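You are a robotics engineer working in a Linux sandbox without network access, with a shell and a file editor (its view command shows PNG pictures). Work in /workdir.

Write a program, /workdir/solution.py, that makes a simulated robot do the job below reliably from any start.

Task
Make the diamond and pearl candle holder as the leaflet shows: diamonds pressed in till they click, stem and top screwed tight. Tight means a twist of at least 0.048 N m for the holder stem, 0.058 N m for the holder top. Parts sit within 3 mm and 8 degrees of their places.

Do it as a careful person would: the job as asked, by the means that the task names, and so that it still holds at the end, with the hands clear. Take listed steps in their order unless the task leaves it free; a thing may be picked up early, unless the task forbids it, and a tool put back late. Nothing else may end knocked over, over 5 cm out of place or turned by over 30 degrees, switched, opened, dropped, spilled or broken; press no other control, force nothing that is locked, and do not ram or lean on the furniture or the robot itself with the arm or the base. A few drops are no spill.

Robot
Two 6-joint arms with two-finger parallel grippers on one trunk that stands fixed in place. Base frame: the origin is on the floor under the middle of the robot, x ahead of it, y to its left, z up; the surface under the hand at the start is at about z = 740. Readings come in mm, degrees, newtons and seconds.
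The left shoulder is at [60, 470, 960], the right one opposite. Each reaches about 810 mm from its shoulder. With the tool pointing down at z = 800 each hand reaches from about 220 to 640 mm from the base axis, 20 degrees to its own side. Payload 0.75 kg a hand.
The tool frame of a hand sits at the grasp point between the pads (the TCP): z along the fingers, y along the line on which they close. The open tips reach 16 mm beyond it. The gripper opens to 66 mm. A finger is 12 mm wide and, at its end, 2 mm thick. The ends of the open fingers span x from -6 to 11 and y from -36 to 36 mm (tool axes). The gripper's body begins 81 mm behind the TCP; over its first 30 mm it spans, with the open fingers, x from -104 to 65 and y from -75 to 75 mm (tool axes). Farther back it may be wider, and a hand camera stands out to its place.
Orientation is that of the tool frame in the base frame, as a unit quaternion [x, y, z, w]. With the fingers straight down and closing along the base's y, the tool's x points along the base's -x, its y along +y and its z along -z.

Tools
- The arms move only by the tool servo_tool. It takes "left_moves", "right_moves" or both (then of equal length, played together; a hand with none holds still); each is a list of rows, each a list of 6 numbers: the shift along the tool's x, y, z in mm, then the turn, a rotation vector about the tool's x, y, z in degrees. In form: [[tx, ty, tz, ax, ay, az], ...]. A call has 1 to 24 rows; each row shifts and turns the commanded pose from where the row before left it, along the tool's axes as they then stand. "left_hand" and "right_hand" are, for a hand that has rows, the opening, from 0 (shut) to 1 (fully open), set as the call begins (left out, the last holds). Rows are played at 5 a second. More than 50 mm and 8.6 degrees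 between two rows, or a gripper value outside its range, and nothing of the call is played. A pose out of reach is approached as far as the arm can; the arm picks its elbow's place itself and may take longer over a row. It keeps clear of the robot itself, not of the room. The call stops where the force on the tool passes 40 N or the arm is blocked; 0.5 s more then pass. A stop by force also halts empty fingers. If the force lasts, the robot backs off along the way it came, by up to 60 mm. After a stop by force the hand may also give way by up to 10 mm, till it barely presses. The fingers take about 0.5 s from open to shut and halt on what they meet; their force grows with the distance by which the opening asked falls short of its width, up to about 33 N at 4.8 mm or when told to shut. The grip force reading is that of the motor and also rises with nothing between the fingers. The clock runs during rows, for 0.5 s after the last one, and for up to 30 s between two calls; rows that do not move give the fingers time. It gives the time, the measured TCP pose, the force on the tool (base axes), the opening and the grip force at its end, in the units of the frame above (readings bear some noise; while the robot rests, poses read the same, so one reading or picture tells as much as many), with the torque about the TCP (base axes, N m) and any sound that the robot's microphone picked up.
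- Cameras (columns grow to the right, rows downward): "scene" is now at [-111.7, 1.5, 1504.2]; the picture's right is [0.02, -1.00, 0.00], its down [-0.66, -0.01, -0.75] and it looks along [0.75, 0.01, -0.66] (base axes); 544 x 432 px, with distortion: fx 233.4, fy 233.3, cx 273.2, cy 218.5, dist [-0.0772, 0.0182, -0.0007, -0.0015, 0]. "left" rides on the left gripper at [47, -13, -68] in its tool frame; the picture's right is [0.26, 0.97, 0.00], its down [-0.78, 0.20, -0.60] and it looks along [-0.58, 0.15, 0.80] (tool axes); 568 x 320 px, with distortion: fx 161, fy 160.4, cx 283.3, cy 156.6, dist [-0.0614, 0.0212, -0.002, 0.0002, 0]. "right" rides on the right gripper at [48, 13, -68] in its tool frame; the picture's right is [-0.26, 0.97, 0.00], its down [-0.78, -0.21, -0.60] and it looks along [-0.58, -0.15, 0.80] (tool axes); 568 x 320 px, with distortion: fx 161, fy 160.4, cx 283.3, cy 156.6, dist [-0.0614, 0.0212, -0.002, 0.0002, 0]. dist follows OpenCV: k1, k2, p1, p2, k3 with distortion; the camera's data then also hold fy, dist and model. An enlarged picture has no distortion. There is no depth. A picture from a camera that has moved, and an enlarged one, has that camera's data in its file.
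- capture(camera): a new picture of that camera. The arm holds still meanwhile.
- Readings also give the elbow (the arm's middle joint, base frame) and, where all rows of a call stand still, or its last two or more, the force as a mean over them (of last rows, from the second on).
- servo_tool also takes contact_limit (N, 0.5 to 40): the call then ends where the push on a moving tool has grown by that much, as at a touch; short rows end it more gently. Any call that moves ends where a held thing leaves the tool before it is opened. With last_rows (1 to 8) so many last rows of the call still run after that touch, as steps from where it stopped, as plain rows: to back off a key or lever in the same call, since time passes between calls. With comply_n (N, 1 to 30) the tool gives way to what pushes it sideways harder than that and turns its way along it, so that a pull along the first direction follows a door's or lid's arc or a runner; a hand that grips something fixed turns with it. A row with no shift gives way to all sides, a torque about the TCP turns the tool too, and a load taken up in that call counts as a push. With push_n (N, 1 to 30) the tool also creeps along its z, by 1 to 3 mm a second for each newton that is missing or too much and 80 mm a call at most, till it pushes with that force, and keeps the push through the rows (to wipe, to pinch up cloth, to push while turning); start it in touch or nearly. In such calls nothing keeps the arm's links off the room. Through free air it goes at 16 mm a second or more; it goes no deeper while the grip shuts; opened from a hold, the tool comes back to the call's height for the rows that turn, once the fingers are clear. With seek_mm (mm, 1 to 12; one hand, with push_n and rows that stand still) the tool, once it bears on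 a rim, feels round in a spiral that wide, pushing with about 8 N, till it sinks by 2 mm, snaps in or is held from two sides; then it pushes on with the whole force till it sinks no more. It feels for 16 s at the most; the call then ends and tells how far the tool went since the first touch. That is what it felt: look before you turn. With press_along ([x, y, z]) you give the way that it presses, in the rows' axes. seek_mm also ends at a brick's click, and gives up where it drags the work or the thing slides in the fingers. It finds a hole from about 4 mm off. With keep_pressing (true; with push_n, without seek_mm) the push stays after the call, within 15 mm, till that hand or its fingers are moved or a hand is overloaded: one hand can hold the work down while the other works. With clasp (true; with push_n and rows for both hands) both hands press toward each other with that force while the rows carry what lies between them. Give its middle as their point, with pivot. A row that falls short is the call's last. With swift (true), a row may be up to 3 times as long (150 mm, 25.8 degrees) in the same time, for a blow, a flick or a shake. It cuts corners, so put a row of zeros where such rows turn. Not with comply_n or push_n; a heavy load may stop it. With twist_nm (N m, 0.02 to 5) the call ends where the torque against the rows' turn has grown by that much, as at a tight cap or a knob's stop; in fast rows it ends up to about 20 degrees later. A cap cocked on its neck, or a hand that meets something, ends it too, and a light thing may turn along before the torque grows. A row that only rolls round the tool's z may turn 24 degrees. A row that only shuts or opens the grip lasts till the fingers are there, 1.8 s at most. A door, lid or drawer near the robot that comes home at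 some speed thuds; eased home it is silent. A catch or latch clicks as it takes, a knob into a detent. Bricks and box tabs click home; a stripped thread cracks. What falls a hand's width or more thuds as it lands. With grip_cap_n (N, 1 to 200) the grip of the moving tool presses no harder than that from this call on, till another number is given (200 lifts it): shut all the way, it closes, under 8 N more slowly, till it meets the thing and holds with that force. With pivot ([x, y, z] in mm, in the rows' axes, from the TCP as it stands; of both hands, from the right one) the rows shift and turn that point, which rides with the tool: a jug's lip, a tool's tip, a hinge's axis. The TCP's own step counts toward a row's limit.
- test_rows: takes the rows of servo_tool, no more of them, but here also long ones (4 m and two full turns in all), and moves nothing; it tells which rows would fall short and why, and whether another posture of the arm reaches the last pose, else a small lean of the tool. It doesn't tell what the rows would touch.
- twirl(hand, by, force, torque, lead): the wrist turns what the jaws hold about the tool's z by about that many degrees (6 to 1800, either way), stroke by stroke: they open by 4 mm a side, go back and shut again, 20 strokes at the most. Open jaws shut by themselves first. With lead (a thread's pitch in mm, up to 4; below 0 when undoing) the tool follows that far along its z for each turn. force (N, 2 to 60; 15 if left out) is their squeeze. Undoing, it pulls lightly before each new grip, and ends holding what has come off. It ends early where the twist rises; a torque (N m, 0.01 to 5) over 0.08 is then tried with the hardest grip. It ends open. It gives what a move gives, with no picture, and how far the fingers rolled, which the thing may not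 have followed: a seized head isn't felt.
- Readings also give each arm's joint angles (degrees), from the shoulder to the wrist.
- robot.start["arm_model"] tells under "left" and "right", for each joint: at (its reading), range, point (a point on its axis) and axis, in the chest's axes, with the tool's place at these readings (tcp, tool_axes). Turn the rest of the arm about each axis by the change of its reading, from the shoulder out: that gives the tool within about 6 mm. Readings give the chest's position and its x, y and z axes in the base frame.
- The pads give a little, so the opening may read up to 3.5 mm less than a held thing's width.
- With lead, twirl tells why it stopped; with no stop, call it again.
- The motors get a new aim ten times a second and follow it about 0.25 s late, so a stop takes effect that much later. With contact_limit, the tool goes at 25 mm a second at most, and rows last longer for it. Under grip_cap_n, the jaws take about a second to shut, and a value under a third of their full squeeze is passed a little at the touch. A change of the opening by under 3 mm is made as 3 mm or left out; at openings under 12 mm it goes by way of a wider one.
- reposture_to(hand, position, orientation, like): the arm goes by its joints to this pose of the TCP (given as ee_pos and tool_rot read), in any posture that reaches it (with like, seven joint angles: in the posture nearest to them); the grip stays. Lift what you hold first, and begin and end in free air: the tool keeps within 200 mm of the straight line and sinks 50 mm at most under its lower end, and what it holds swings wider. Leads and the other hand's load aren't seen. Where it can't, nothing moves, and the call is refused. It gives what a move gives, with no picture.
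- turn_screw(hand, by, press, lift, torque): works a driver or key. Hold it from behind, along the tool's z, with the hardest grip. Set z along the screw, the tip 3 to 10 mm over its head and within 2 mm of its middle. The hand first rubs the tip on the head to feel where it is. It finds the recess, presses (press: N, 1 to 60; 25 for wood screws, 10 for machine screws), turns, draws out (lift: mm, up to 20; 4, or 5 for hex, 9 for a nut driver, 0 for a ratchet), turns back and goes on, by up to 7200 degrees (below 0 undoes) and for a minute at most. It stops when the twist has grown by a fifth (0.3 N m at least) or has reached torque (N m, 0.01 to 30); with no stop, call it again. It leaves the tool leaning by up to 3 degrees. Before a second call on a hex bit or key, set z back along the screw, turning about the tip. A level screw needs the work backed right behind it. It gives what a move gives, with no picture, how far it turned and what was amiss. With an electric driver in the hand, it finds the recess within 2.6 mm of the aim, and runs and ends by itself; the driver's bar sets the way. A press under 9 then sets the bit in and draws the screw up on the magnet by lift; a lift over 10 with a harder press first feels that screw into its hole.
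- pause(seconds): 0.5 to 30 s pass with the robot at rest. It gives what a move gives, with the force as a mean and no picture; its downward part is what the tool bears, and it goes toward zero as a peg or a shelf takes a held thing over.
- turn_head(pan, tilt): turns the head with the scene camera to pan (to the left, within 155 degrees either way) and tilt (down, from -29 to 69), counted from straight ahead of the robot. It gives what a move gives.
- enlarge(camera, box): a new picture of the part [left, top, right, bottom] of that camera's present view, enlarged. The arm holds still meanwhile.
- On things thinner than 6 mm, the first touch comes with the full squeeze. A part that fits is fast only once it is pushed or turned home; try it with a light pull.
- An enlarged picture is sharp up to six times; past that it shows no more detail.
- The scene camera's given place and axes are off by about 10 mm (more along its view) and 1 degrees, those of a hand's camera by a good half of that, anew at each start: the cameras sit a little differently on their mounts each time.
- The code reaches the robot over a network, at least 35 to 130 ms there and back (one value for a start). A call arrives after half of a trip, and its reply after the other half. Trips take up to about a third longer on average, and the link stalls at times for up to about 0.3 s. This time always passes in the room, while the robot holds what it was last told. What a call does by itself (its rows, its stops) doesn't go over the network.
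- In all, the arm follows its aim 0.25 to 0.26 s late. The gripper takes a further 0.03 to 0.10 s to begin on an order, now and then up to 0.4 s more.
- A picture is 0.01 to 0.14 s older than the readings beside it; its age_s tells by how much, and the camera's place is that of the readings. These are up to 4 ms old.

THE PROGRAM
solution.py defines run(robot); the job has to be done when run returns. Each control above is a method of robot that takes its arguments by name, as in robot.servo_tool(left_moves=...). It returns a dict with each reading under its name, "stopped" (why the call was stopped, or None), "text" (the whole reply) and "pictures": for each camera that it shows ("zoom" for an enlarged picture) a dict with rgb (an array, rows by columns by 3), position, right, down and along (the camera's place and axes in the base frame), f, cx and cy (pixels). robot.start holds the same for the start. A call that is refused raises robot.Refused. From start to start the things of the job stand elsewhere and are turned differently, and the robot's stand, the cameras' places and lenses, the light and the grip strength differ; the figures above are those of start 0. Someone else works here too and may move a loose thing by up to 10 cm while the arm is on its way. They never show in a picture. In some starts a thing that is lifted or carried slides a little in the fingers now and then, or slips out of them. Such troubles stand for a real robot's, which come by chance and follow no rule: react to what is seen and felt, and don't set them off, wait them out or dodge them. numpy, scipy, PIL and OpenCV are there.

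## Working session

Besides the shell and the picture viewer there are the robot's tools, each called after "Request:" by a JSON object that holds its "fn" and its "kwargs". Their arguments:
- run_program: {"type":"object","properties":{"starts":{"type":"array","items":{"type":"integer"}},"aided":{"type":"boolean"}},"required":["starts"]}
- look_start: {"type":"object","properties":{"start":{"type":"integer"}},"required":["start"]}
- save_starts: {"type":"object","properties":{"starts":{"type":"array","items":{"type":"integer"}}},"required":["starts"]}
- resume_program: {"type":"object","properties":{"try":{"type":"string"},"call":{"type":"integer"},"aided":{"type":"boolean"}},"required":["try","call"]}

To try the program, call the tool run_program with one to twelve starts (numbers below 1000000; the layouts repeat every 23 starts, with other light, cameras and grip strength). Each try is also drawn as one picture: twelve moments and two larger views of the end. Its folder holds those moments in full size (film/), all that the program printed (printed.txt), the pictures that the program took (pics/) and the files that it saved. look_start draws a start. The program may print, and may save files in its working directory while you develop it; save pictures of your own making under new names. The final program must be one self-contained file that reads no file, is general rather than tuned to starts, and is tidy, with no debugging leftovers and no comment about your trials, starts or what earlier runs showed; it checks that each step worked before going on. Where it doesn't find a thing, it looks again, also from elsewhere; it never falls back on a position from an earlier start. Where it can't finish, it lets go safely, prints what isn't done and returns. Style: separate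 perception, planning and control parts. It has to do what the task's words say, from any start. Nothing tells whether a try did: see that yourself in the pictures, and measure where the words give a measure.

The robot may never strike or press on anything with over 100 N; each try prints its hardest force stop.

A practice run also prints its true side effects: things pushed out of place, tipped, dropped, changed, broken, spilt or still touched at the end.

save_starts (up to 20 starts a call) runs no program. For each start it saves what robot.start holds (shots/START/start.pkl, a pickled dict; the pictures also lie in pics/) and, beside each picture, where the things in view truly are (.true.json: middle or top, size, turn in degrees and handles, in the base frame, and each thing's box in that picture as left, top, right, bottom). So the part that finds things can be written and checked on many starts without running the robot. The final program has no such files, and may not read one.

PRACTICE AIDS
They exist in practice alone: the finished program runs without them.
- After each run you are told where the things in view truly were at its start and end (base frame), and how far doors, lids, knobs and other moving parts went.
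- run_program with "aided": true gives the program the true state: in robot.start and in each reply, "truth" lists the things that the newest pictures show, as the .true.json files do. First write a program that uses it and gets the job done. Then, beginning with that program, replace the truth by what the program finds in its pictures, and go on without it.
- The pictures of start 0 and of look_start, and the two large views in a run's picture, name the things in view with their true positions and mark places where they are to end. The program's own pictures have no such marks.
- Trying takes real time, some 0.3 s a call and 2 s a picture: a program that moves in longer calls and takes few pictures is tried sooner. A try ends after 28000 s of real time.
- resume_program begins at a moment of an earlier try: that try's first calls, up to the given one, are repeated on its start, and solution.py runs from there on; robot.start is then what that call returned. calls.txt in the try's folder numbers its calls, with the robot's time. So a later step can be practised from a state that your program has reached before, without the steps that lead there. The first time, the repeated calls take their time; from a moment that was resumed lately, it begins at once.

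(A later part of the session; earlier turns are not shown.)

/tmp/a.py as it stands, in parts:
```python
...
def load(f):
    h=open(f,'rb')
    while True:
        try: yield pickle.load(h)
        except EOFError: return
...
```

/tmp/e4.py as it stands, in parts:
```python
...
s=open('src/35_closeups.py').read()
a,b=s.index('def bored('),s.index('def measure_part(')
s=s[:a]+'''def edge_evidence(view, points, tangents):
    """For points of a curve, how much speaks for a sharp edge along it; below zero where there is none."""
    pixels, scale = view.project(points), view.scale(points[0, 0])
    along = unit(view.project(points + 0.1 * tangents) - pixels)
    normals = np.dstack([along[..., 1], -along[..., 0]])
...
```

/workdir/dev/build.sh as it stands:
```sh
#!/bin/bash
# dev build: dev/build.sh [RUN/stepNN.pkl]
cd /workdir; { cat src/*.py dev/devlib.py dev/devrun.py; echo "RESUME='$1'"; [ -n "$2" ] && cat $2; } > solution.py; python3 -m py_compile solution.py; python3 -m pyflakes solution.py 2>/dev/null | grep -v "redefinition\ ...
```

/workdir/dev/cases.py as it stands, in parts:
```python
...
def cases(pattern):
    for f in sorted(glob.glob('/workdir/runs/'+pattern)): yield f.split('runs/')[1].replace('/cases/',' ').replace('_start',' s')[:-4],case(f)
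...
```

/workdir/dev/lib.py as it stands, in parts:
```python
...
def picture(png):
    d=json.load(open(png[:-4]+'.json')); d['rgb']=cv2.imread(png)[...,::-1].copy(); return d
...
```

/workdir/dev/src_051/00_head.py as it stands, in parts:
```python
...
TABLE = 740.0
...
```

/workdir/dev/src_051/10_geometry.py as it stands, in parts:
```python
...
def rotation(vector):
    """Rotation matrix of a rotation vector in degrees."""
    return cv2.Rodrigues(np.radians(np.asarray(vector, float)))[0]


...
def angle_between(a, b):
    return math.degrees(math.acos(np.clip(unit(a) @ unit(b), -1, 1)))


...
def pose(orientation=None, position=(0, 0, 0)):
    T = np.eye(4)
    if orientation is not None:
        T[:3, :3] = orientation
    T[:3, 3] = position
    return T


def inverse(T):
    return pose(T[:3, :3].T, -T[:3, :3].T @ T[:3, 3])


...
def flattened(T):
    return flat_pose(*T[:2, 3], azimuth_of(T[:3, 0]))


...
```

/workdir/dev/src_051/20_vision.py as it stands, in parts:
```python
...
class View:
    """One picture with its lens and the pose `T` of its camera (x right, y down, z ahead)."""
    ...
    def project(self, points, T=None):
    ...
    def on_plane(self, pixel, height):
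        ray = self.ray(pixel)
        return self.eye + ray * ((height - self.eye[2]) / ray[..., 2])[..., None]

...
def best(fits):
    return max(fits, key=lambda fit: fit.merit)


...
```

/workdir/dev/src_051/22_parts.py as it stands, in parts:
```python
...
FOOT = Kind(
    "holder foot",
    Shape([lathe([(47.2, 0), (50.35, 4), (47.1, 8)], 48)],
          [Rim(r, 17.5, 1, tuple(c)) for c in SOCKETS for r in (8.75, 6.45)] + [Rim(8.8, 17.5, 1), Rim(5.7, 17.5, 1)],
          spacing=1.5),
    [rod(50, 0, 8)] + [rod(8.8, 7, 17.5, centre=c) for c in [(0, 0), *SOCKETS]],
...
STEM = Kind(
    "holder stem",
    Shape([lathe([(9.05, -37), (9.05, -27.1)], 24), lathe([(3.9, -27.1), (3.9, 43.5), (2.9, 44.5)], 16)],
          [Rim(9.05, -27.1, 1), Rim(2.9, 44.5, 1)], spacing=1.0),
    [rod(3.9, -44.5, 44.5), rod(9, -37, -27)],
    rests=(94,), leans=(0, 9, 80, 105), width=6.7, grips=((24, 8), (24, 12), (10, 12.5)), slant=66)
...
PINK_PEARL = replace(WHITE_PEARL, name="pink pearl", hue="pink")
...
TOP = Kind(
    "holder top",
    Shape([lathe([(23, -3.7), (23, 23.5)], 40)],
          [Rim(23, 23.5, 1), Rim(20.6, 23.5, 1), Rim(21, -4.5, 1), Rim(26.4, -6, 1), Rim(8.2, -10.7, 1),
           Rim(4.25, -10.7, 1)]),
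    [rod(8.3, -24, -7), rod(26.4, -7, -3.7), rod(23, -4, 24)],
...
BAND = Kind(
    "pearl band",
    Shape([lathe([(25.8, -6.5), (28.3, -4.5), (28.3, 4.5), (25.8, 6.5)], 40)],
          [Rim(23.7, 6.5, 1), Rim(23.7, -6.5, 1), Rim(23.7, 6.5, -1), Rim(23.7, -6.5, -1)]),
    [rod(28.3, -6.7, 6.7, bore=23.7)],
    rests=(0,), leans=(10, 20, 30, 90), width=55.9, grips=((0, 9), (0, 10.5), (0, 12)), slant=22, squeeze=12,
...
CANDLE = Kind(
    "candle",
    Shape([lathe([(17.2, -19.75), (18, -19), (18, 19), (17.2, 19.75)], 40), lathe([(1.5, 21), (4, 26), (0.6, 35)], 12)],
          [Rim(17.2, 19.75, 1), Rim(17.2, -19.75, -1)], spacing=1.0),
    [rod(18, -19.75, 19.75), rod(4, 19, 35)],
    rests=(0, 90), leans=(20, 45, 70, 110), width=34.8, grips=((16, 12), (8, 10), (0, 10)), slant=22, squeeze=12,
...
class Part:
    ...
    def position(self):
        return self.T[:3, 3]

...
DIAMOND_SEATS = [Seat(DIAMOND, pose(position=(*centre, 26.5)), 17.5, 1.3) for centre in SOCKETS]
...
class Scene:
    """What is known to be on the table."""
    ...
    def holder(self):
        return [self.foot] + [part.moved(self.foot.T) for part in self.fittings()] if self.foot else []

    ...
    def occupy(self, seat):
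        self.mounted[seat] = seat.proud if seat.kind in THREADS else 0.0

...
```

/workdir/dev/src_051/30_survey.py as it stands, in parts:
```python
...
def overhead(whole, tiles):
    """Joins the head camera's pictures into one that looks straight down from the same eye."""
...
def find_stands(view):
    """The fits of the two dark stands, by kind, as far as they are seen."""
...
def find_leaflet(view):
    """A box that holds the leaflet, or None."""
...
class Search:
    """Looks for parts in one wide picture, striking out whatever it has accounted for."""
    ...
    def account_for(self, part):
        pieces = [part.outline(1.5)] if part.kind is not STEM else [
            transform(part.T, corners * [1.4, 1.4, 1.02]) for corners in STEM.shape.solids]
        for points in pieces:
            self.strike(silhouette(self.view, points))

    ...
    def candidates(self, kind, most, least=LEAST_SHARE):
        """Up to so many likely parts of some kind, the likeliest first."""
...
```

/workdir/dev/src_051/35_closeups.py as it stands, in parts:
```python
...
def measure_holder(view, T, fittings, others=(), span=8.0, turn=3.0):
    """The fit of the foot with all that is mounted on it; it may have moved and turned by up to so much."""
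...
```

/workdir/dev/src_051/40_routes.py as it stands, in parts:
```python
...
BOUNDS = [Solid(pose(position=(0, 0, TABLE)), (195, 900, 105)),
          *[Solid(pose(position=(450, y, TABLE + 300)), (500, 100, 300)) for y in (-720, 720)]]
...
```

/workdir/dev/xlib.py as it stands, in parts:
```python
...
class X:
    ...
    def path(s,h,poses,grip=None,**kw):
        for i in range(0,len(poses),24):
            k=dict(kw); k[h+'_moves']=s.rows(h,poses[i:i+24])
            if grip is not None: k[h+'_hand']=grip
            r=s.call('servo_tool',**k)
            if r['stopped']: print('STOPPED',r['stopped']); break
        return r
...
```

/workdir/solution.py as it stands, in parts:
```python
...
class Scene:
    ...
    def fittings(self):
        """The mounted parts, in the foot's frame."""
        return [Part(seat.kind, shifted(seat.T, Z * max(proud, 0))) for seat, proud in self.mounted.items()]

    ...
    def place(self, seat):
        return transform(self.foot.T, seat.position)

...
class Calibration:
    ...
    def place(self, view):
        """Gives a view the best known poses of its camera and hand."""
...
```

View /tmp/a.png

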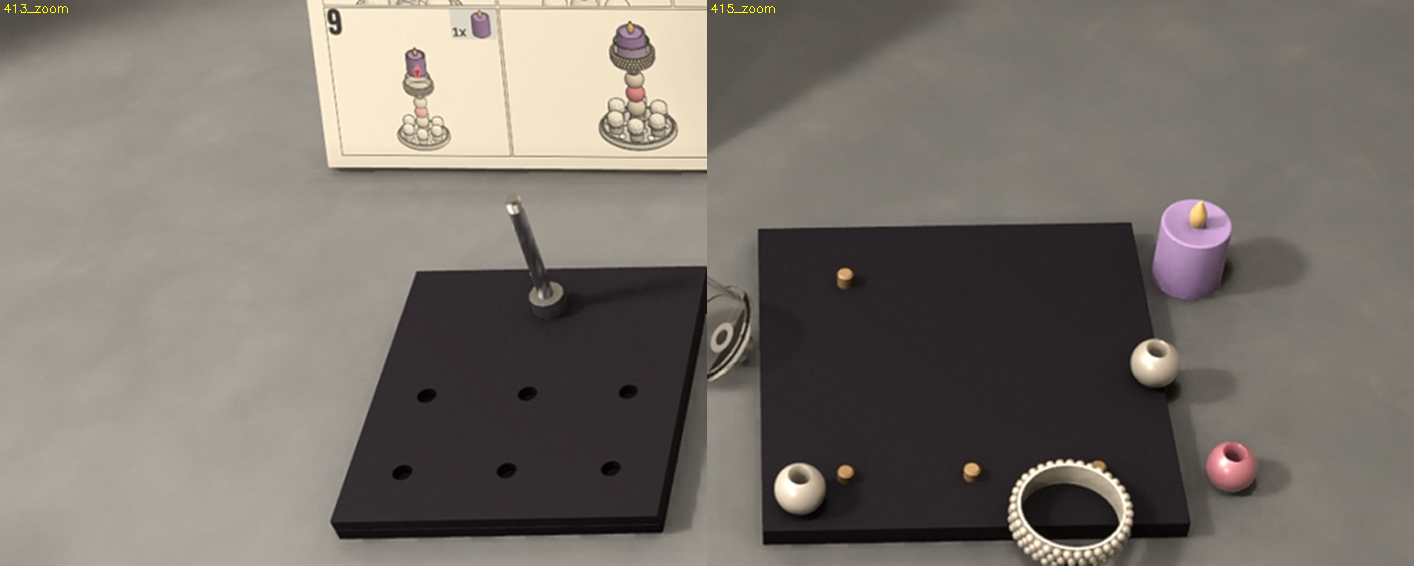

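```bash
cd /workdir && cat src/20_vision.py
```

```text
# ======================================================================================
# Perception: pictures and the fitting of shapes to their edges
# ======================================================================================


class View:
    """One picture with its lens and the pose `T` of its camera (x right, y down, z ahead)."""

    def __init__(self, picture, camera, tool=None, joints=None, gap=None):
        self.camera, self.tool, self.joints, self.gap = camera, tool, joints, gap
        self.rgb = np.asarray(picture["rgb"])
        self.height, self.width = self.rgb.shape[:2]
        self.focal = np.array([picture["f"], picture.get("fy", picture["f"])], float)
        self.centre = np.array([picture["cx"], picture["cy"]], float)
        self.distortion = np.array(picture.get("dist", np.zeros(5)), float)
        axes = np.array([picture["right"], picture["down"], picture["along"]], float).T
        self.stated = pose(Rotation.from_matrix(axes).as_matrix(), picture["position"])
        self.T = self.stated
        self.turn = np.eye(4)  # of the picture's axes from the camera's, where it has been redrawn
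        self.hand = None

    @cached_property
    def gray(self):
        return cv2.cvtColor(self.rgb, cv2.COLOR_RGB2GRAY).astype(np.float32)

    @cached_property
    def gradient(self):
        """The slope of the brightness, or where that is steeper of the pink and purple hue."""
        slopes = []
        for layer in (self.gray, self.rgb @ np.float32([0.3, -0.6, 0.3])):
            smooth = cv2.GaussianBlur(layer, (0, 0), 0.9)
            slopes.append(np.dstack([cv2.Sobel(smooth, cv2.CV_32F, *d, scale=1 / 8) for d in ((1, 0), (0, 1))]))
        light, hue = ((slope**2).sum(2, keepdims=True) for slope in slopes)
        return np.where(hue > np.maximum(light, 2.0), slopes[1], slopes[0])

    @cached_property
    def grain(self):
        """Size of the gradients that noise alone makes."""
        return max(float(np.percentile(np.linalg.norm(self.gradient, axis=2), 35)), 0.25)

    @cached_property
    def sharpness(self):
        """By how many grains an edge is steeper than its surroundings; small for shadows."""
        broad = cv2.GaussianBlur(self.gradient, (0, 0), 2.5)
        return (np.linalg.norm(self.gradient, axis=2) - 1.15 * np.linalg.norm(broad, axis=2)) / self.grain

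    @property
    def eye(self):
        return self.T[:3, 3]

    def project(self, points, T=None):
        T = self.T if T is None else T
        v = (np.asarray(points, float) - T[:3, 3]) @ T[:3, :3]
        depth = np.maximum(v[..., 2], 1.0)
        x, y = np.clip(v[..., 0] / depth, -3, 3), np.clip(v[..., 1] / depth, -3, 3)
        k1, k2, p1, p2, _ = self.distortion
        r = x * x + y * y
        k = 1 + k1 * r + k2 * r * r
        u = x * k + 2 * p1 * x * y + p2 * (r + 2 * x * x)
        w = y * k + p1 * (r + 2 * y * y) + 2 * p2 * x * y
        return np.stack([u, w], -1) * self.focal + self.centre

    def ray(self, pixel):
        """Direction in the base frame of a pixel of an enlarged picture."""
        flat = (np.asarray(pixel, float) - self.centre) / self.focal
        return unit(np.concatenate([flat, np.ones_like(flat[..., :1])], -1) @ self.T[:3, :3].T)

    def on_plane(self, pixel, height):
        ray = self.ray(pixel)
        return self.eye + ray * ((height - self.eye[2]) / ray[..., 2])[..., None]

    def scale(self, point):
        """Pixels per millimetre at a point."""
        return self.focal[0] / max((point - self.eye) @ self.T[:3, 2], 1.0)

    def contains(self, pixels, border=3):
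        u, v = pixels[..., 0], pixels[..., 1]
        return (u >= border) & (v >= border) & (u < self.width - border) & (v < self.height - border)

    def covered(self, points, margin=1.0, behind=True):
        """Which points the camera's own hand hides; with `behind`, also those that have it as backdrop."""
        if self.hand is None:
            return np.zeros(len(points), bool)
        eye, ends = transform(inverse(self.hand), self.eye), transform(inverse(self.hand), points)
        length = np.linalg.norm(ends - eye, axis=1)
        reach = np.full(len(ends), 125.0) if behind else np.minimum(length - 2 * margin - 1, 125.0)
        along = 25 + (reach[:, None] - 25) * np.linspace(0, 1, 40)
        samples = eye + unit(ends - eye)[:, None] * along[..., None]
        return finger_distance(samples, self.gap).min(1) < margin


def sample(image, pixels):
    """Image values at an array of fractional pixel positions."""
    flat = pixels.reshape(-1, pixels.shape[-2], 2).astype(np.float32)
    parts = [cv2.remap(image, flat[i:i + 30000], None, cv2.INTER_LINEAR) for i in range(0, len(flat), 30000)]
    return np.concatenate(parts).reshape(pixels.shape[:-1] + image.shape[2:])


def blobs(mask, least):
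    """The pixels (column, row) of each connected part of a mask that has at least so many, largest first."""
    count, labels, stats, _ = cv2.connectedComponentsWithStats(mask.astype(np.uint8))
    found = []
    for k in sorted(range(1, count), key=lambda k: -stats[k, 4]):
        left, top, width, height, area = stats[k]
        if area >= least:
            found.append(np.argwhere(labels[top:top + height, left:left + width] == k)[:, ::-1] + [left, top])
    return found


def disc(radius):
    size = 2 * int(round(radius)) + 1
    return cv2.getStructuringElement(cv2.MORPH_ELLIPSE, (size, size))


def grown(mask, radius):
    return cv2.dilate(mask.astype(np.uint8), disc(radius)) > 0


def opened(mask, radius):
    return cv2.morphologyEx(mask.astype(np.uint8), cv2.MORPH_OPEN, disc(radius)) > 0


def closed(mask, radius):
    return cv2.morphologyEx(mask.astype(np.uint8), cv2.MORPH_CLOSE, disc(radius)) > 0


def hull(view, points):
    return cv2.convexHull(np.rint(view.project(points)).astype(np.int32))


def silhouette(view, points):
    return cv2.fillConvexPoly(np.zeros((view.height, view.width), np.uint8), hull(view, points), 1) > 0


@dataclass
class Rim:
    """A circular edge about a body's z axis, seen from above (`face` 1), below (-1) or both (0)."""

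    radius: float
    height: float
    face: int = 0
    centre: tuple = (0.0, 0.0)
    inset: float = 0.0  # if given, it counts only where it runs that far inside the outline


@dataclass
class Shape:
    """What a thing looks like: the outline of some convex solids and some rims inside it."""

    solids: list
    rims: list = field(default_factory=list)
    contrast: int = 0  # 1 where the outside is known to be the brighter side, -1 the darker
    spacing: float = 1.2
    quiet: float = 0.0  # how far around its outline no other edges are expected

    def contour(self, view, T):
        """The edges that a view shows of it in the pose T."""
        eye = transform(inverse(T), view.eye)
        ahead = unit(-eye)
        plane = turn_onto(Z, ahead)[:, :2]

        def flatten(points):
            d = points - eye
            return 1000 * (d @ plane) / np.maximum(d @ ahead, 1.0)[:, None]

        hulls = []
        for corners in self.solids:
            flat = flatten(corners)
            order = cv2.convexHull(flat.astype(np.float32), returnPoints=False)[:, 0]
            hulls.append((corners[order], flat[order]))
        depths = [np.linalg.norm(corners.mean(0) - eye) for corners in self.solids]
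        points, tangents = [], []
        for i, (corners, _) in enumerate(hulls):
            sides = np.roll(corners, -1, 0) - corners
            ends = np.cumsum(np.linalg.norm(sides, axis=1))
            at = np.arange(self.spacing / 2, ends[-1], self.spacing)
            k = np.searchsorted(ends, at)
            P = corners[k] + sides[k] - unit(sides[k]) * (ends[k] - at)[:, None]
            keep = np.ones(len(P), bool)
            for j, (_, flat) in enumerate(hulls):
                if depths[j] < depths[i]:
                    keep &= depth_in_convex(flat, flatten(P)) <= 0
            points.append(P[keep])
            tangents.append(unit(sides[k])[keep])
        count = sum(map(len, points))
        for rim in self.rims:
            above = 1 if eye[2] > rim.height else -1
            if rim.face * above >= 0:
                P = circle(rim.radius, rim.height, int(2 * np.pi * rim.radius / self.spacing), rim.centre)
                if rim.inset:
                    P = P[depth_in_convex(hulls[0][1], flatten(P)) * depths[0] > 1000 * rim.inset]
                points.append(P)
                tangents.append(-above * unit(np.cross(Z, P - [*rim.centre, rim.height])))
        points, tangents = np.vstack(points), np.vstack(tangents)
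        pixels = view.project(transform(T, points))
        along = unit(view.project(transform(T, points + 0.1 * tangents)) - pixels)
        outer = np.arange(len(points)) < count
        return Contour(points, pixels, np.c_[along[:, 1], -along[:, 0]], self.contrast * outer, outer)


def depth_in_convex(polygon, points):
    sides = unit(np.roll(polygon, -1, 0) - polygon)
    d = points[:, None] - polygon
    return (sides[:, 0] * d[..., 1] - sides[:, 1] * d[..., 0]).min(1)


@dataclass
class Contour:
    points: np.ndarray  # in the body's frame
    pixels: np.ndarray
    normals: np.ndarray  # outward, in the picture
    contrast: np.ndarray
    outer: np.ndarray  # which points belong to the outline

    def __len__(self):
        return len(self.points)

    def where(self, keep):
        return Contour(*(values[keep] for values in vars(self).values()))


def visible_contour(view, shape, T, hidden=None):
    contour = shape.contour(view, T)
    points = transform(T, contour.points)
    keep = view.contains(contour.pixels) & ~(hidden or View.covered)(view, points)
    return contour.where(keep)


def edge_strength(view, pixels, normals, contrast):
    """How clearly the picture changes across the given normals, in units of its grain."""
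    g = sample(view.gradient, pixels)
    across = g[..., 0] * normals[..., 0] + g[..., 1] * normals[..., 1]
    along = g[..., 0] * normals[..., 1] - g[..., 1] * normals[..., 0]
    across = np.where(contrast == 0, np.abs(across), across * contrast)
    return np.maximum(across - 1.2 * np.abs(along), 0) / view.grain


def saturate(strength, half=4.0):
    return strength**2 / (strength**2 + half**2)


def nearest_edges(view, contour, reach, quiet):
    """For each contour point the distance in pixels to the likeliest edge, and a weight for it.

    An edge counts as part of the outline only as far as no other follows within `quiet` pixels outside it.
    """
    step = max(0.5, reach / 24)
    offsets = np.arange(-reach - step, reach + 1.5 * step + quiet, step)
    pixels = contour.pixels[:, None] + offsets[:, None] * contour.normals[:, None]
    s = edge_strength(view, pixels, contour.normals[:, None], contour.contrast[:, None])
    s *= view.contains(pixels, 2)
    low, mid, high = s[:, :-2], s[:, 1:-1], s[:, 2:]
    peaks, offsets = mid * ((mid >= low) & (mid > high)), offsets[1:-1]
    beyond = np.zeros_like(peaks)
    for ahead in range(int(max(3.0, quiet / 4) / step), int(quiet / step)):
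        beyond[:, :-ahead] = np.maximum(beyond[:, :-ahead], peaks[:, ahead:])
    outermost = 1 - 0.8 * saturate(np.maximum(beyond - 2, 0)) * contour.outer[:, None]
    merit = np.log1p(peaks / 2) * outermost * np.exp(-0.7 * (offsets / reach) ** 2) * (offsets <= reach + step / 2)
    k, i = merit.argmax(1), np.arange(len(s))
    a, b, c = low[i, k], mid[i, k], high[i, k]
    distance = offsets[k] + step * np.clip(0.5 * (a - c) / np.minimum(a - 2 * b + c, -1e-6), -1, 1)
    return distance, saturate(b) * outermost[i, k] * (merit[i, k] > 0)


def nudged(T, step):
    """A pose turned about its origin (degrees, base axes) and shifted."""
    return pose(rotation(step[:3]) @ T[:3, :3], T[:3, 3] + step[3:])


def difference(T, origin):
    """The step that `nudged` needs to take `origin` to `T`."""
    return np.r_[rotation_vector(T[:3, :3] @ origin[:3, :3].T), T[:3, 3] - origin[:3, 3]]


@dataclass
class Fit:
    T: np.ndarray
    support: float  # share of the visible contour that lies on an edge
    information: np.ndarray
    count: int

    @property
    def merit(self):
        """Grows with each edge point that is explained and falls with each that is missing."""
        return (self.support - 0.3) * self.count


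def best(fits):
    return max(fits, key=lambda fit: fit.merit)


LOOSE = (5, 5, 5, 20, 20, 20)


def fit_shape(views, shape, T, doubt, reaches=(3, 2, 1.2, 0.8), hidden=None, prior=None):
    """Moves a shape onto the edges in some views.

    `doubt` tells how far it may stray from `prior` (or `T`): a covariance, or the spreads of three angles
    and three distances, in base axes. `reaches` are the search distances, in mm, of the successive rounds.
    """
    prior = T if prior is None else prior
    doubt = np.asarray(doubt, float)
    stiffness = np.linalg.inv(doubt if doubt.ndim == 2 else np.diag(doubt**2))
    for reach in reaches:
        found = [edge_equations(view, shape, T, reach, hidden) for view in views]
        if not any(found):
            return Fit(T, 0.0, np.zeros((6, 6)), 0)
        J, gap, clarity, tolerance, precision = map(np.concatenate, zip(*filter(None, found)))
        offset, step = difference(T, prior), np.zeros(6)
        for widen in (3, 2, 1.4, 1, 1):
            w = clarity * precision / (1 + ((gap - J @ step) / (widen * tolerance)) ** 2) ** 2
            information = (J.T * w) @ J
            step = np.linalg.solve(information + stiffness, (J.T * w) @ gap - stiffness @ offset)
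        T = nudged(T, step)
    return Fit(T, float(np.mean(clarity * (np.abs(gap - J @ step) < 1.5 * tolerance))), information, len(gap))


def edge_equations(view, shape, T, reach, hidden):
    """For each contour point: how it moves with the pose, how far its edge lies, and what that is worth."""
    contour = visible_contour(view, shape, T, hidden)
    if len(contour) < 6:
        return None
    points = transform(T, contour.points)
    scale = view.scale(points.mean(0))
    gap, clarity = nearest_edges(view, contour, max(reach * scale, 2.0), shape.quiet * scale)
    slope = np.stack([((view.project(points + 0.05 * e) - contour.pixels) * contour.normals).sum(1) / 0.05
                      for e in (X, Y, Z)], 1)
    J = np.c_[np.radians(np.cross(points - T[:3, 3], slope)), slope]
    tolerance = max(reach * scale / 3, 0.6)
    precision = 1 / max(0.25 * scale, 0.5, tolerance) ** 2
    return J, gap, clarity, np.full(len(gap), tolerance), np.full(len(gap), precision)


def locate(view, shape, T, doubt, finest, hidden=None):
    """Like `fit_shape` for a pose that is only roughly known: tries several starts and keeps the best."""
    values, vectors = np.linalg.eigh(doubt[3:, 3:])
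    spread = math.sqrt(values.sum())
    shares = np.vstack([np.zeros(3), 1.8 * np.eye(3), -1.8 * np.eye(3), box(*[(-1.1, 1.1)] * 3)])
    starts = shares @ (doubt[:, 3:] @ vectors / np.sqrt(values)).T
    reaches = [finest * k for k in (16, 10, 6, 3.5) if finest * k < 4 * spread] + [2 * finest, 1.3 * finest, finest]
    fits = [fit_shape([view], shape, nudged(T, step), 9 * doubt, reaches, hidden, T) for step in starts]
    return max(fits, key=lambda fit: fit.support * min(fit.count, 60))


class EdgeMap:
    """A reduced picture that tells, for each of some directions, how near an edge of that direction runs."""

    DIRECTIONS = 12

    def __init__(self, view, shrink):
        self.view, self.shrink = view, shrink
        dx, dy = (np.clip(10 * view.gradient[..., k] / view.grain, -3e4, 3e4).astype(np.int16) for k in (0, 1))
        rows, columns = np.nonzero((cv2.Canny(dx, dy, 22, 35, L2gradient=True) > 0) & (view.sharpness > 1.5))
        gradient = view.gradient[rows, columns]
        maps = np.zeros((self.DIRECTIONS, int(view.height * shrink) + 2, int(view.width * shrink) + 2), np.float32)
        cells, clarity = self.cells(np.c_[rows, columns]).T, saturate(view.sharpness[rows, columns], 3.0)
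        for turn, share in ((0, 1.0), (1, 0.8), (-1, 0.8)):
            np.maximum.at(maps, ((self.direction(gradient) + turn) % self.DIRECTIONS, *cells), share * clarity)
        for layer in maps:
            near = cv2.dilate(layer, np.ones((3, 3)))
            layer[:] = np.maximum.reduce([layer, 0.85 * near, 0.45 * cv2.dilate(near, disc(1))])
        maps -= 0.1 + cv2.blur(maps.mean(0), (7, 7))
        self.maps = maps
        for end in finger_ends(view.gap) if view.hand is not None else ():
            self.erase(grown(silhouette(view, transform(view.hand, end)), 3))

    def direction(self, normals):
        return np.rint(np.arctan2(normals[:, 1], normals[:, 0]) / np.pi * self.DIRECTIONS).astype(int) % self.DIRECTIONS

    def cells(self, pixels):
        return np.rint(pixels * self.shrink).astype(int)

    def erase(self, mask):
        """Makes some pixels count neither for nor against a match."""
        rows, columns = self.cells(np.argwhere(mask)).T
        self.maps[:, rows, columns] = 0

    def scores(self, contour, moves):
        """The mean match of a contour after each of some moves, in pixels."""
        moves = self.cells(moves)
        low, size = moves.min(0), np.ptp(moves, axis=0) + 1
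        corners = self.cells(contour.pixels) + low
        total = np.zeros(size[::-1], np.float32)
        for (x, y), direction in zip(corners.tolist(), self.direction(contour.normals).tolist()):
            left, top = max(-x, 0), max(-y, 0)
            patch = self.maps[direction, y + top:max(y + size[1], 0), x + left:max(x + size[0], 0)]
            total[top:top + patch.shape[0], left:left + patch.shape[1]] += patch
        return total[moves[:, 1] - low[1], moves[:, 0] - low[0]] / max(len(contour), 1)


def match_shape(edge_maps, shape, poses, shifts):
    """For each pose the shift, out of many, that suits the edges best: (score, share, pose), best first."""
    found, moves = [], {}
    for T in poses:
        total, count = np.zeros(len(shifts), np.float32), 0
        for edges in edge_maps:
            view, key = edges.view, (edges, *T[:3, 3].round(-1))
            if key not in moves:
                moves[key] = view.project(T[:3, 3] + shifts) - view.project(T[:3, 3])
            contour = shape.contour(view, T)
            total += edges.scores(contour.where(slice(None, None, len(contour) // 120 + 1)), moves[key]) * len(contour)
            count += len(contour)
        found.append((float(total.max()), float(total.max()) / max(count, 1), shifted(T, shifts[total.argmax()])))
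    return sorted(found, key=lambda match: -match[0])
```

```bash
cd /workdir && cat > dev/t70.py <<'EOF'
# rebuild surveys of an unlogged run from its pictures
exec(open('/workdir/dev/cases.py').read())
def surveys(run):
    fs=sorted(glob.glob(f'/workdir/runs/{run}/pics/*.png'),key=lambda f:int(os.path.basename(f).split('_')[0]))
    for i,f in enumerate(fs):
        if f.endswith('_scene.png') and '/000_' not in f:
            yield int(os.path.basename(f).split('_')[0]),fs[i:i+9]
def mosaic(fs):
    vs=[View(picture(f),'scene') for f in fs]
    return overhead(vs[0],vs[1:])
def scene_of(view):
    scene=Scene({},BOUNDS)
    if leaflet:=find_leaflet(view): scene.walls=[*BOUNDS,leaflet]
    scene.stands={s:flattened(pose(f.T[:3,:3],view.on_plane(view.project(f.T[:3,3]),TABLE))) for s,f in find_stands(view).items()}
    return scene
if __name__=='__main__':
    def trace(*a): print(*a)
    for n,fs in surveys(sys.argv[1]):
        if n!=int(sys.argv[2]): continue
        view=mosaic(fs); scene=scene_of(view); s=Search(view,scene)
        print({k.name:T[:3,3] for k,T in scene.stands.items()})
        f=s.best(FOOT)[1]; scene.foot=Part(FOOT,flattened(measure_holder(view,f.T,[],turn=30).T))
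        for q in DIAMOND_SEATS: scene.occupy(q)
        busy=s.busy.copy()
        for part in scene.holder(): s.account_for(part)
        for kind in (CANDLE,PINK_PEARL,BAND,TOP): list(s.candidates(kind,1))
        s.best(STEM)
        for k,v in s.matches.items():
            if k[0] is STEM:
                for sh,p,_ in v: print('  stem',round(sh,2),p.position,'tilt %.0f'%angle_between(p.axis,Z))
        im=view.rgb[...,::-1].copy(); im2=im.copy(); im2[busy]=(0,255,0); im2[~s.open]//=2
        cv2.imwrite('/tmp/a.png',np.vstack([im[50:620,150:1150],im2[50:620,150:1150]]))
EOF
python3 dev/t70.py 052_start80 408
```

```text
{'pearl stand': array([511.42, -88.41, 740.  ]), 'diamond stand': array([486.74, 318.91, 740.  ])}
  found candle 0.46 [ 581.13 -209.45  759.65]
  found pink pearl 0.4 [ 449.84 -210.41  751.92]
  found pearl band 0.28 [ 417.25 -132.51  758.37]
  found holder top 0.2 [521.24  34.   763.51]
  stem 0.14 [ 441.83 -155.1   767.25] tilt 105
  stem 0.25 [ 536.85 -179.2   759.09] tilt 95
  stem 0.12 [ 515.17 -183.03  789.07] tilt 8
  stem 0.59 [540.13 320.23 791.81] tilt 1
  stem 0.21 [598.3  348.36 755.26] tilt 81
  stem 0.25 [542.35 321.3  792.  ] tilt 6
  stem 0.08 [ 419.61 -155.6   767.34] tilt 105
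  stem 0.06 [ 416.07 -157.52  759.06] tilt 100
  stem 0.04 [ 411.44 -185.37  784.58] tilt 9
  stem 0.0 [336.13 -12.65 755.29] tilt 76
  stem 0.01 [316.75  -9.88 755.29] tilt 110
  stem 0.0 [295.96  55.62 784.57] tilt 10
  stem 0.08 [447.25   3.21 767.34] tilt 102
  stem 0.07 [436.44  -9.92 789.05] tilt 3
  stem 0.06 [438.65  -8.84 789.09] tilt 7
```

```bash
cd /workdir && echo "ATTEMPTS=2" > /tmp/extra.py && bash dev/build.sh "" /tmp/extra.py && tail -3 solution.py
```

```text
(no output)
```

Request:
{"fn": "run_program", "kwargs": {"starts": [80], "aided": true}}

```text
start 80: the program ran to its end; ended at 1481 s after 796 calls; force stops 0; side effects: none; picture: runs/053_start80/film.png
truly, at the start (base frame, mm): holder foot middle [463.0, 159.0, 749.0], turned 106.0 degrees; large white pearl middle [451.0, -18.0, 762.0], turned -54.0 degrees; large pink pearl middle [469.0, -225.0, 750.0], turned 172.0 degrees; large white pearl middle [525.0, -195.0, 762.0], turned 36.0 degrees; pearl band middle [436.0, -143.0, 759.0], turned -28.0 degrees; votive candle middle [605.0, -226.0, 767.0], turned 61.0 degrees; large diamond middle [326.0, 367.0, 750.0], turned 24.0 degrees; large diamond middle [412.0, 329.0, 753.0], turned 180.0 degrees; large diamond middle [465.0, 268.0, 761.0], turned -90.0 degrees; large diamond middle [504.0, 436.0, 750.0], turned 53.0 degrees; large diamond middle [515.0, 320.0, 761.0], turned -90.0 degrees; large diamond middle [515.0, 268.0, 761.0], turned -90.0 degrees; holder stem middle [575.0, 320.0, 793.0], turned -90.0 degrees; holder top middle [552.0, 25.0, 763.0], turned -148.0 degrees; diamond stand middle [520.0, 320.0, 747.0], turned -90.0 degrees; pearl stand middle [535.0, -100.0, 750.0], turned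 -90.0 degrees
truly, at the end (base frame, mm): holder foot middle [340.0, 11.0, 749.0], turned 89.0 degrees; large white pearl middle [340.0, 11.0, 778.0], turned -42.0 degrees; large pink pearl middle [340.0, 11.0, 799.0], turned 174.0 degrees; large white pearl middle [341.0, 12.0, 820.0], turned 45.0 degrees; pearl band middle [340.0, 11.0, 857.0], turned 43.0 degrees; votive candle middle [342.0, 11.0, 878.0], turned 107.0 degrees; large diamond middle [367.0, -5.0, 763.0], turned 60.0 degrees; large diamond middle [340.0, -20.0, 763.0], turned -112.0 degrees; large diamond middle [368.0, 26.0, 763.0], turned 167.0 degrees; large diamond middle [341.0, 42.0, 763.0], turned 172.0 degrees; large diamond middle [313.0, -3.0, 763.0], turned -107.0 degrees; large diamond middle [314.0, 28.0, 763.0], turned 80.0 degrees; holder stem middle [340.0, 11.0, 794.0], turned -129.0 degrees; holder top middle [340.0, 11.0, 854.0], turned -142.0 degrees; diamond stand middle [518.0, 321.0, 747.0], turned -91.0 degrees
The candle holder is made.
```

```bash
cd /workdir && cp dev/final_051.py solution.py && grep "found holder stem\|STEP" runs/053_start80/o.txt | head -20; cat > dev/t71.py <<'EOF'
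exec(open('/workdir/dev/t70.py').read().split("if __name__")[0])
job,n0,_=_Un(open('/workdir/runs/053_start80/step07.pkl','rb')).load()
C=job.rig.calibration; scene=job.scene
for n,fs in surveys('052_start80'):
    if n<int(sys.argv[1]) or n>int(sys.argv[2]): continue
    vs=[C.place(View(picture(f),'scene')) for f in fs]; view=overhead(vs[0],vs[1:])
    if leaflet:=find_leaflet(view): scene.walls=[*BOUNDS,leaflet]
    s=Search(view,scene); scene.foot=Part(FOOT,flattened(measure_holder(view,s.best(FOOT)[1].T,scene.fittings(),turn=180).T))
    busy=s.busy.copy()
    print('==',n,leaflet.T[:3,3],leaflet.half)
    def trace(*a): print(*a)
    for part in scene.holder(): s.account_for(part)
    for kind in (CANDLE,PINK_PEARL,BAND,TOP): list(s.candidates(kind,1))
    s.best(STEM)
    for k,v in s.matches.items():
        if k[0] is STEM:
            for sh,p,_ in v:
                if sh>.1: print('  stem',round(sh,2),p.position,'tilt %.0f'%angle_between(p.axis,Z))
    im=view.rgb[...,::-1].copy(); im2=im.copy(); im2[busy]=(0,255,0); im2[~s.open]//=2
    cv2.imwrite('/tmp/a%d.png'%n,np.vstack([im[0:520,150:1150],im2[0:520,150:1150]]))
EOF
python3 dev/t71.py 400 440
```

```text
[0] === STEP 1 diamond t 0 cpu 0 wall 0
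[73]   found holder stem 0.62 [577.08 323.1  791.95]
[139] === STEP 2 diamond t 276 cpu 34 wall 194
[150]   found holder stem 0.62 [577.02 323.1  791.94]
[197] === STEP 3 diamond t 402 cpu 78 wall 316
[208]   found holder stem 0.61 [577.04 323.13 791.95]
[246] === STEP 4 diamond t 476 cpu 93 wall 390
[257]   found holder stem 0.63 [577.   323.11 791.94]
[307] === STEP 5 diamond t 583 cpu 114 wall 493
[318]   found holder stem 0.63 [577.01 323.11 791.95]
[338] === STEP 6 diamond t 635 cpu 125 wall 545
[349]   found holder stem 0.58 [576.39 324.25 791.91]
[375] === STEP 7 holder stem t 693 cpu 138 wall 597
[386]   found holder stem 0.62 [574.76 323.64 791.89]
[493] === STEP 8 white pearl t 926 cpu 155 wall 831
[530] === STEP 9 pink pearl t 987 cpu 170 wall 893
[570] === STEP 10 white pearl t 1048 cpu 181 wall 953
[605] === STEP 11 holder top t 1109 cpu 193 wall 1014
[719] === STEP 12 pearl band t 1332 cpu 217 wall 1347
[757] === STEP 13 candle t 1404 cpu 235 wall 1436
== 408 [796.23 274.69 890.  ] (100, np.float64(227.1437827988558), 150)
  found candle 0.54 [ 608.56 -222.7   759.49]
  found pink pearl 0.43 [ 470.24 -220.7   751.93]
  found pearl band 0.29 [ 438.47 -140.05  758.42]
  found holder top 0.2 [554.42  28.99 763.42]
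  stem 0.6 [576.75 323.   791.93] tilt 0
  stem 0.25 [635.71 350.45 755.31] tilt 80
  stem 0.25 [573.33 321.48 791.93] tilt 8
  stem 0.11 [ 531.26 -192.35  789.  ] tilt 4
  stem 0.12 [ 527.5  -191.19  789.1 ] tilt 9
  stem 0.12 [ 527.99 -191.37  789.13] tilt 8
  stem 0.1 [ 536.42 -194.27  789.04] tilt 3
== 430 [796.23 274.69 890.  ] (100, np.float64(227.1437827988558), 150)
  found candle 0.54 [ 608.56 -222.7   759.48]
  found pink pearl 0.43 [ 470.52 -221.29  751.92]
  found pearl band 0.28 [ 438.47 -140.05  758.42]
  found holder top 0.21 [554.48  28.93 763.38]
  stem 0.62 [576.74 322.98 791.93] tilt 0
  stem 0.25 [641.3  353.01 755.31] tilt 79
  stem 0.27 [573.34 321.48 791.93] tilt 8
  stem 0.13 [ 528.61 -191.46  789.08] tilt 11
  stem 0.1 [ 537.18 -193.94  789.04] tilt 4
  stem 0.13 [ 527.8  -190.88  789.13] tilt 9
  stem 0.1 [ 536.94 -193.88  789.06] tilt 3
```

```bash
cd /workdir && cat > dev/t72.py <<'EOF'
exec(open('/workdir/dev/t70.py').read().split("if __name__")[0])
from multiprocessing import Pool
job,n0,_=_Un(open('/workdir/runs/053_start80/step07.pkl','rb')).load()
C=job.rig.calibration; scene=job.scene
fs=dict(surveys('052_start80'))[408]
def one(seed):
    cv2.setNumThreads(1)
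    rng=np.random.default_rng(seed); D=pose(rotation(rng.normal(size=3)*.05*(seed>0)),rng.normal(size=3)*1.0*(seed>0))
    vs=[C.place(View(picture(f),'scene')) for f in fs]
    W=vs[0].T@D@inverse(vs[0].T)
    for v in vs: v.T=W@v.T
    view=overhead(vs[0],vs[1:])
    if leaflet:=find_leaflet(view): scene.walls=[*BOUNDS,leaflet]
    s=Search(view,scene); scene.foot=Part(FOOT,flattened(measure_holder(view,s.best(FOOT)[1].T,scene.fittings(),turn=180).T))
    for part in scene.holder(): s.account_for(part)
    out=[str(leaflet.T[:2,3])]
    for kind in (CANDLE,PINK_PEARL,BAND,TOP,STEM):
        s.best(kind)
        m=sorted([(sh,p) for k,v in s.matches.items() if k[0] is kind for sh,p,_ in v],key=lambda m:-m[0])
        if kind in(TOP,STEM): out.append(kind.name[7:]+' '+' '.join('%.2f(%.0f,%.0f)'%(sh,*p.position[:2]) for sh,p in m[:5]))
        list(s.candidates(kind,1))
    return ' | '.join(out)
print(os.cpu_count())
with Pool(4) as p:
    for r in p.imap(one,range(12)): print(r,flush=True)
EOF
python3 dev/t72.py
```

```text
2
[796.23 274.69] | top 0.20(554,29) 0.18(551,28) 0.10(628,337) 0.09(548,35) 0.08(463,-230) | stem 0.60(577,323) 0.25(573,321) 0.25(636,350) 0.12(527,-191) 0.12(528,-191)
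[795.42 272.95] | top 0.22(553,30) 0.19(554,28) 0.09(627,338) 0.08(461,-227) 0.08(622,366) | stem 0.57(576,323) 0.28(573,322) 0.25(635,351) 0.12(527,-191) 0.12(528,-191)
[793.51 276.68] | top 0.21(551,31) 0.18(549,31) 0.16(419,-132) 0.14(426,-132) 0.09(460,-225) | stem 0.13(526,-188) 0.13(526,-188) 0.11(530,-189) 0.10(535,-191) 0.10(536,-191)
[800.23 277.37] | top 0.22(557,32) 0.18(558,30) 0.10(631,341) 0.09(465,-227) 0.09(473,-218) | stem 0.62(580,327) 0.27(577,325) 0.26(645,357) 0.11(531,-189) 0.11(531,-189)
[798.63 273.83] | top 0.23(556,29) 0.17(552,27) 0.09(630,337) 0.09(463,-230) 0.08(548,35) | stem 0.60(579,323) 0.25(577,322) 0.24(638,350) 0.12(529,-192) 0.12(530,-192)
[793.12 274.11] | top 0.21(551,29) 0.18(552,28) 0.10(625,338) 0.09(460,-228) 0.08(620,366) | stem 0.60(574,323) 0.26(637,352) 0.25(571,322) 0.15(526,-191) 0.14(526,-191)
[795.26 271.29] | top 0.21(553,27) 0.18(554,26) 0.09(463,-230) 0.09(627,335) 0.08(621,363) | stem 0.61(575,321) 0.28(572,319) 0.25(634,348) 0.13(529,-193) 0.13(529,-193)
[796.74 273.73] | top 0.21(555,30) 0.18(551,29) 0.09(463,-229) 0.09(628,338) 0.08(549,36) | stem 0.61(577,324) 0.27(574,323) 0.25(640,353) 0.14(529,-191) 0.14(529,-191)
[796.6  274.44] | top 0.22(551,31) 0.18(555,29) 0.10(628,339) 0.09(464,-228) 0.08(472,-219) | stem 0.61(577,325) 0.26(574,323) 0.26(636,352) 0.15(530,-190) 0.14(530,-190)
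[792.88 273.8 ] | top 0.21(552,28) 0.18(552,27) 0.09(624,336) 0.09(460,-230) 0.08(619,364) | stem 0.60(573,322) 0.27(570,320) 0.25(636,351) 0.12(526,-192) 0.11(529,-193)
[794.56 274.26] | top 0.21(554,29) 0.18(553,28) 0.09(626,338) 0.08(463,-229) 0.08(547,35) | stem 0.60(575,323) 0.26(634,351) 0.24(572,322) 0.14(527,-191) 0.14(527,-191)
[797.06 272.57] | top 0.20(554,28) 0.17(552,27) 0.09(629,337) 0.09(462,-229) 0.08(623,365) | stem 0.61(578,323) 0.28(574,321) 0.25(637,350) 0.13(528,-192) 0.12(529,-192)
```

```bash
cd /workdir && cat > dev/t73.py <<'EOF'
exec(open('/workdir/dev/t70.py').read().split("if __name__")[0])
job,n0,_=_Un(open('/workdir/runs/053_start80/step07.pkl','rb')).load()
C=job.rig.calibration; scene=job.scene
fs=dict(surveys('052_start80'))[408]
ims=[]
for seed in (0,2):
    rng=np.random.default_rng(seed); D=pose(rotation(rng.normal(size=3)*.05*(seed>0)),rng.normal(size=3)*1.0*(seed>0))
    vs=[C.place(View(picture(f),'scene')) for f in fs]
    W=vs[0].T@D@inverse(vs[0].T)
    for v in vs: v.T=W@v.T
    view=overhead(vs[0],vs[1:])
    if leaflet:=find_leaflet(view): scene.walls=[*BOUNDS,leaflet]
    s=Search(view,scene); scene.foot=Part(FOOT,flattened(measure_holder(view,s.best(FOOT)[1].T,scene.fittings(),turn=180).T))
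    busy=s.busy.copy()
    for part in scene.holder(): s.account_for(part)
    for kind in (CANDLE,PINK_PEARL,BAND): print([(kind.name,p.position) for p in s.candidates(kind,1)])
    im=view.rgb[...,::-1].copy(); im2=im.copy(); im2[busy]=(0,255,0); im2[~s.open]//=2
    ims.append(im2[60:560,150:1100])
cv2.imwrite('/tmp/a.png',np.vstack(ims))
EOF
python3 dev/t73.py
```

```text
[('candle', array([ 608.56, -222.7 ,  759.49]))]
[('pink pearl', array([ 470.24, -220.7 ,  751.93]))]
[('pearl band', array([ 438.47, -140.05,  758.42]))]
[('candle', array([ 606.31, -219.08,  759.66]))]
[('pink pearl', array([ 468.37, -217.09,  751.94]))]
[('pearl band', array([586.94, 333.81, 783.23]))]
```

View /tmp/a.png

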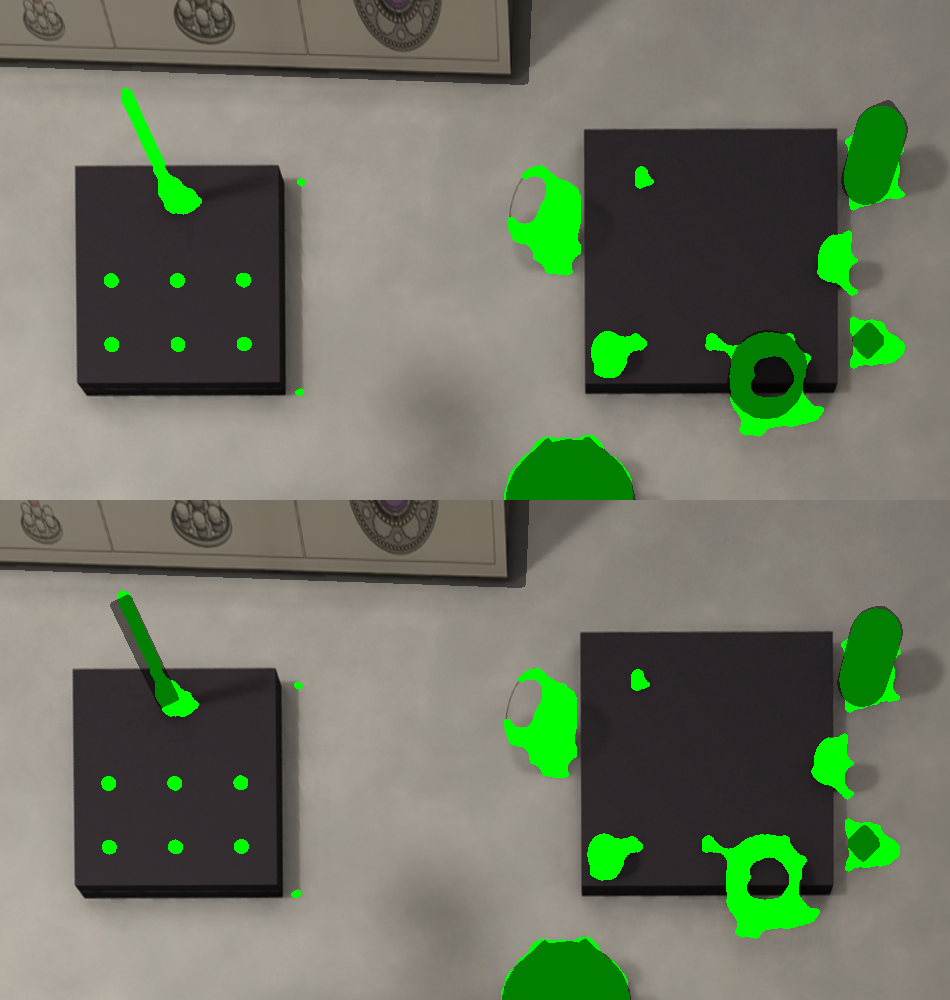

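```bash
cd /workdir && ls runs/*/cases/*_map.pkl | wc -l; ls -d runs/*/cases | wc -l; ls runs/*/cases/*_map.pkl | cut -d/ -f2 | cut -d_ -f1 | uniq -c | tr '\n' ' '; cat dev/t65.py | head -40; cat dev/sub.py; cat src/40_routes.py | sed -n 85,141p
```

```text
2843
79
     15 029      40 034      71 035    1250 036     302 037     448 039     174 040     124 041     178 042     112 043       8 044      15 047       7 048      84 049       2 050      13 053 # fine search of grasps on the far diamond; stem top in the tool's frame
exec(open('/workdir/dev/cases.py').read())
import sys
np.set_printoptions(precision=0,suppress=True,linewidth=200)
job,n0,_=_Un(open('/workdir/runs/047_start49/step06.pkl','rb')).load(); scene=job.scene; arm=job.rig.arms[0]
part=[p for p in scene.loose if p.kind is DIAMOND][0]; part.T=axis_pose(np.array([625.5,167.1,749.7]),-Z)
stem=[p for p in scene.loose if p.kind is STEM][0]; stem.T=pose(position=(574.8,219.7,792.8))
print('stand',scene.stands[DIAMOND_STAND][:3,3],azimuth_of(scene.stands[DIAMOND_STAND][:3,0]))
solids=scene.solids([part,stem],0); outward=azimuth_of(part.position-arm.kinematics.shoulder)
line=stem.position+np.outer(np.arange(-20,41,2),Z); out=[]
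def boxd(p,c,h):
    e=np.abs(p-c)-h; return (np.linalg.norm(np.maximum(e,0),axis=1)+np.minimum(e.max(1),0)).min()-3.9
for tilt in range(12,64,2):
  for turn in range(-90,91,5):
    lean=turn_onto(Z,heading(outward+turn,180-tilt))
    for spin in range(0,360,5):
        R=lean@rotation(Z*spin); T=pose(R,part.position-R@[PAD_MIDDLE,0,12.5])
        p=transform(inverse(T),line); rail=boxd(p,[0,0,-99],[31,77,18])
        if rail<4: continue
        if posture(arm.kinematics,T,BARELY) is None: continue
        sp=hand_spheres('left',27); room=clearance(sp,T,solids)
        if room<0: continue
        st=clearance(sp,T,stem.solids(),600)
        out.append((min(rail,st),rail,st,room,tilt,turn,spin,*p[-1]))
out.sort(reverse=True); print(len(out))
for o in out[:12]: print(np.array(o))
print('room>1.5')
for o in [o for o in out if o[3]>1.5][:8]: print(np.array(o))
for B in (0,16):
    BERTH=B; c,g=plan_any_grasp(arm,part,scene); print(B,c,transform(inverse(g.tool),line[-1]+Z*4.5),g.back)
def sub(p,*pairs):
    p='/workdir/'+p; s=open(p).read()
    for a,b in zip(pairs[::2],pairs[1::2]):
        assert s.count(a)==1,(p,a,s.count(a))
        s=s.replace(a,b)
    open(p,'w').write(s)
    """Orientations with the tool pointing down or leaning by the given angles, in all directions and spins."""
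    return [turn_onto(-Z, -heading(lean, tilt)) @ rotation([0, 0, spin]) @ DOWNWARD
            for tilt in tilts for lean in (range(0, 360, 45) if tilt else [0]) for spin in range(0, 360, step)]


VIEW_ORIENTATIONS = tool_orientations((0, 15, 30, 45), 20)
# Directions in the tool frame in which the hand's camera sees past or between the open fingers.
SIGHT_LINES = unit([(-0.18, 0, 1), (-0.42, 0, 1), (-0.72, 0, 1)])


def viewpoints(arm, point, distance, solids, cost, room=14.0, lines=SIGHT_LINES):
    """Postures that have a point at that distance from the hand's camera, with the directions of view.

    They come in the order of `cost`, a function of the posture and the direction.
    """
    eye, options = arm.calibration.mount(arm.side)[:3, 3], []
    for line in lines:
        aim = (eye + line * distance) * [1, 0, 1]
        for R in VIEW_ORIENTATIONS:
            T, direction = pose(R, point - R @ aim), R @ unit(aim - eye)
            if direction[2] < -0.45 and T[2, 3] > TABLE + TIP + room:
                q = posture(arm.kinematics, T)
                if q is not None:
                    options.append((cost(q, direction), T, q, direction))
    for _, T, q, direction in sorted(options, key=lambda option: option[0]):
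        if clearance(hand_spheres(arm.side, OPENING), T, solids) > room:
            yield q, direction


def plan_view(arm, points, slope, distance, avoid, screens, solids):
    """The posture and direction from which to look at some points, past some screens and not along `avoid`."""
    middle, now = (points.min(0) + points.max(0)) / 2, arm.joints
    distance += np.linalg.norm(points - middle, axis=1).max() * 0.8
    core = middle + box((-12, 0, 12), (-12, 0, 12), (0, 8))

    def cost(q, direction):
        apart = min((angle_between(direction, other) for other in avoid), default=45)
        return 0.1 * effort(q, now) + abs(angle_between(direction, -Z) - slope) + 2 * max(45 - apart, 0)

    def extra(way):
        whole = arm.outlook(arm.kinematics.forward(way[0]))
        if not whole.contains(whole.project(points), 6).all():
            return math.inf
        return 60 * blocked(whole.eye, core, screens).mean()

    for farther in (0, 50, 110):
        ways = islice(viewpoints(arm, middle, distance + farther, solids, cost), 60)
        if way := cheapest([(cost(*way), way) for way in ways], extra)[1]:
            return way
    return None


def effort(a, b):
    """A measure, in degrees, of how far apart two postures are."""
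    return float(np.linalg.norm((a - b) * [1.5, 1.5, 1.2, 0.7, 0.7, 0.5]))
```

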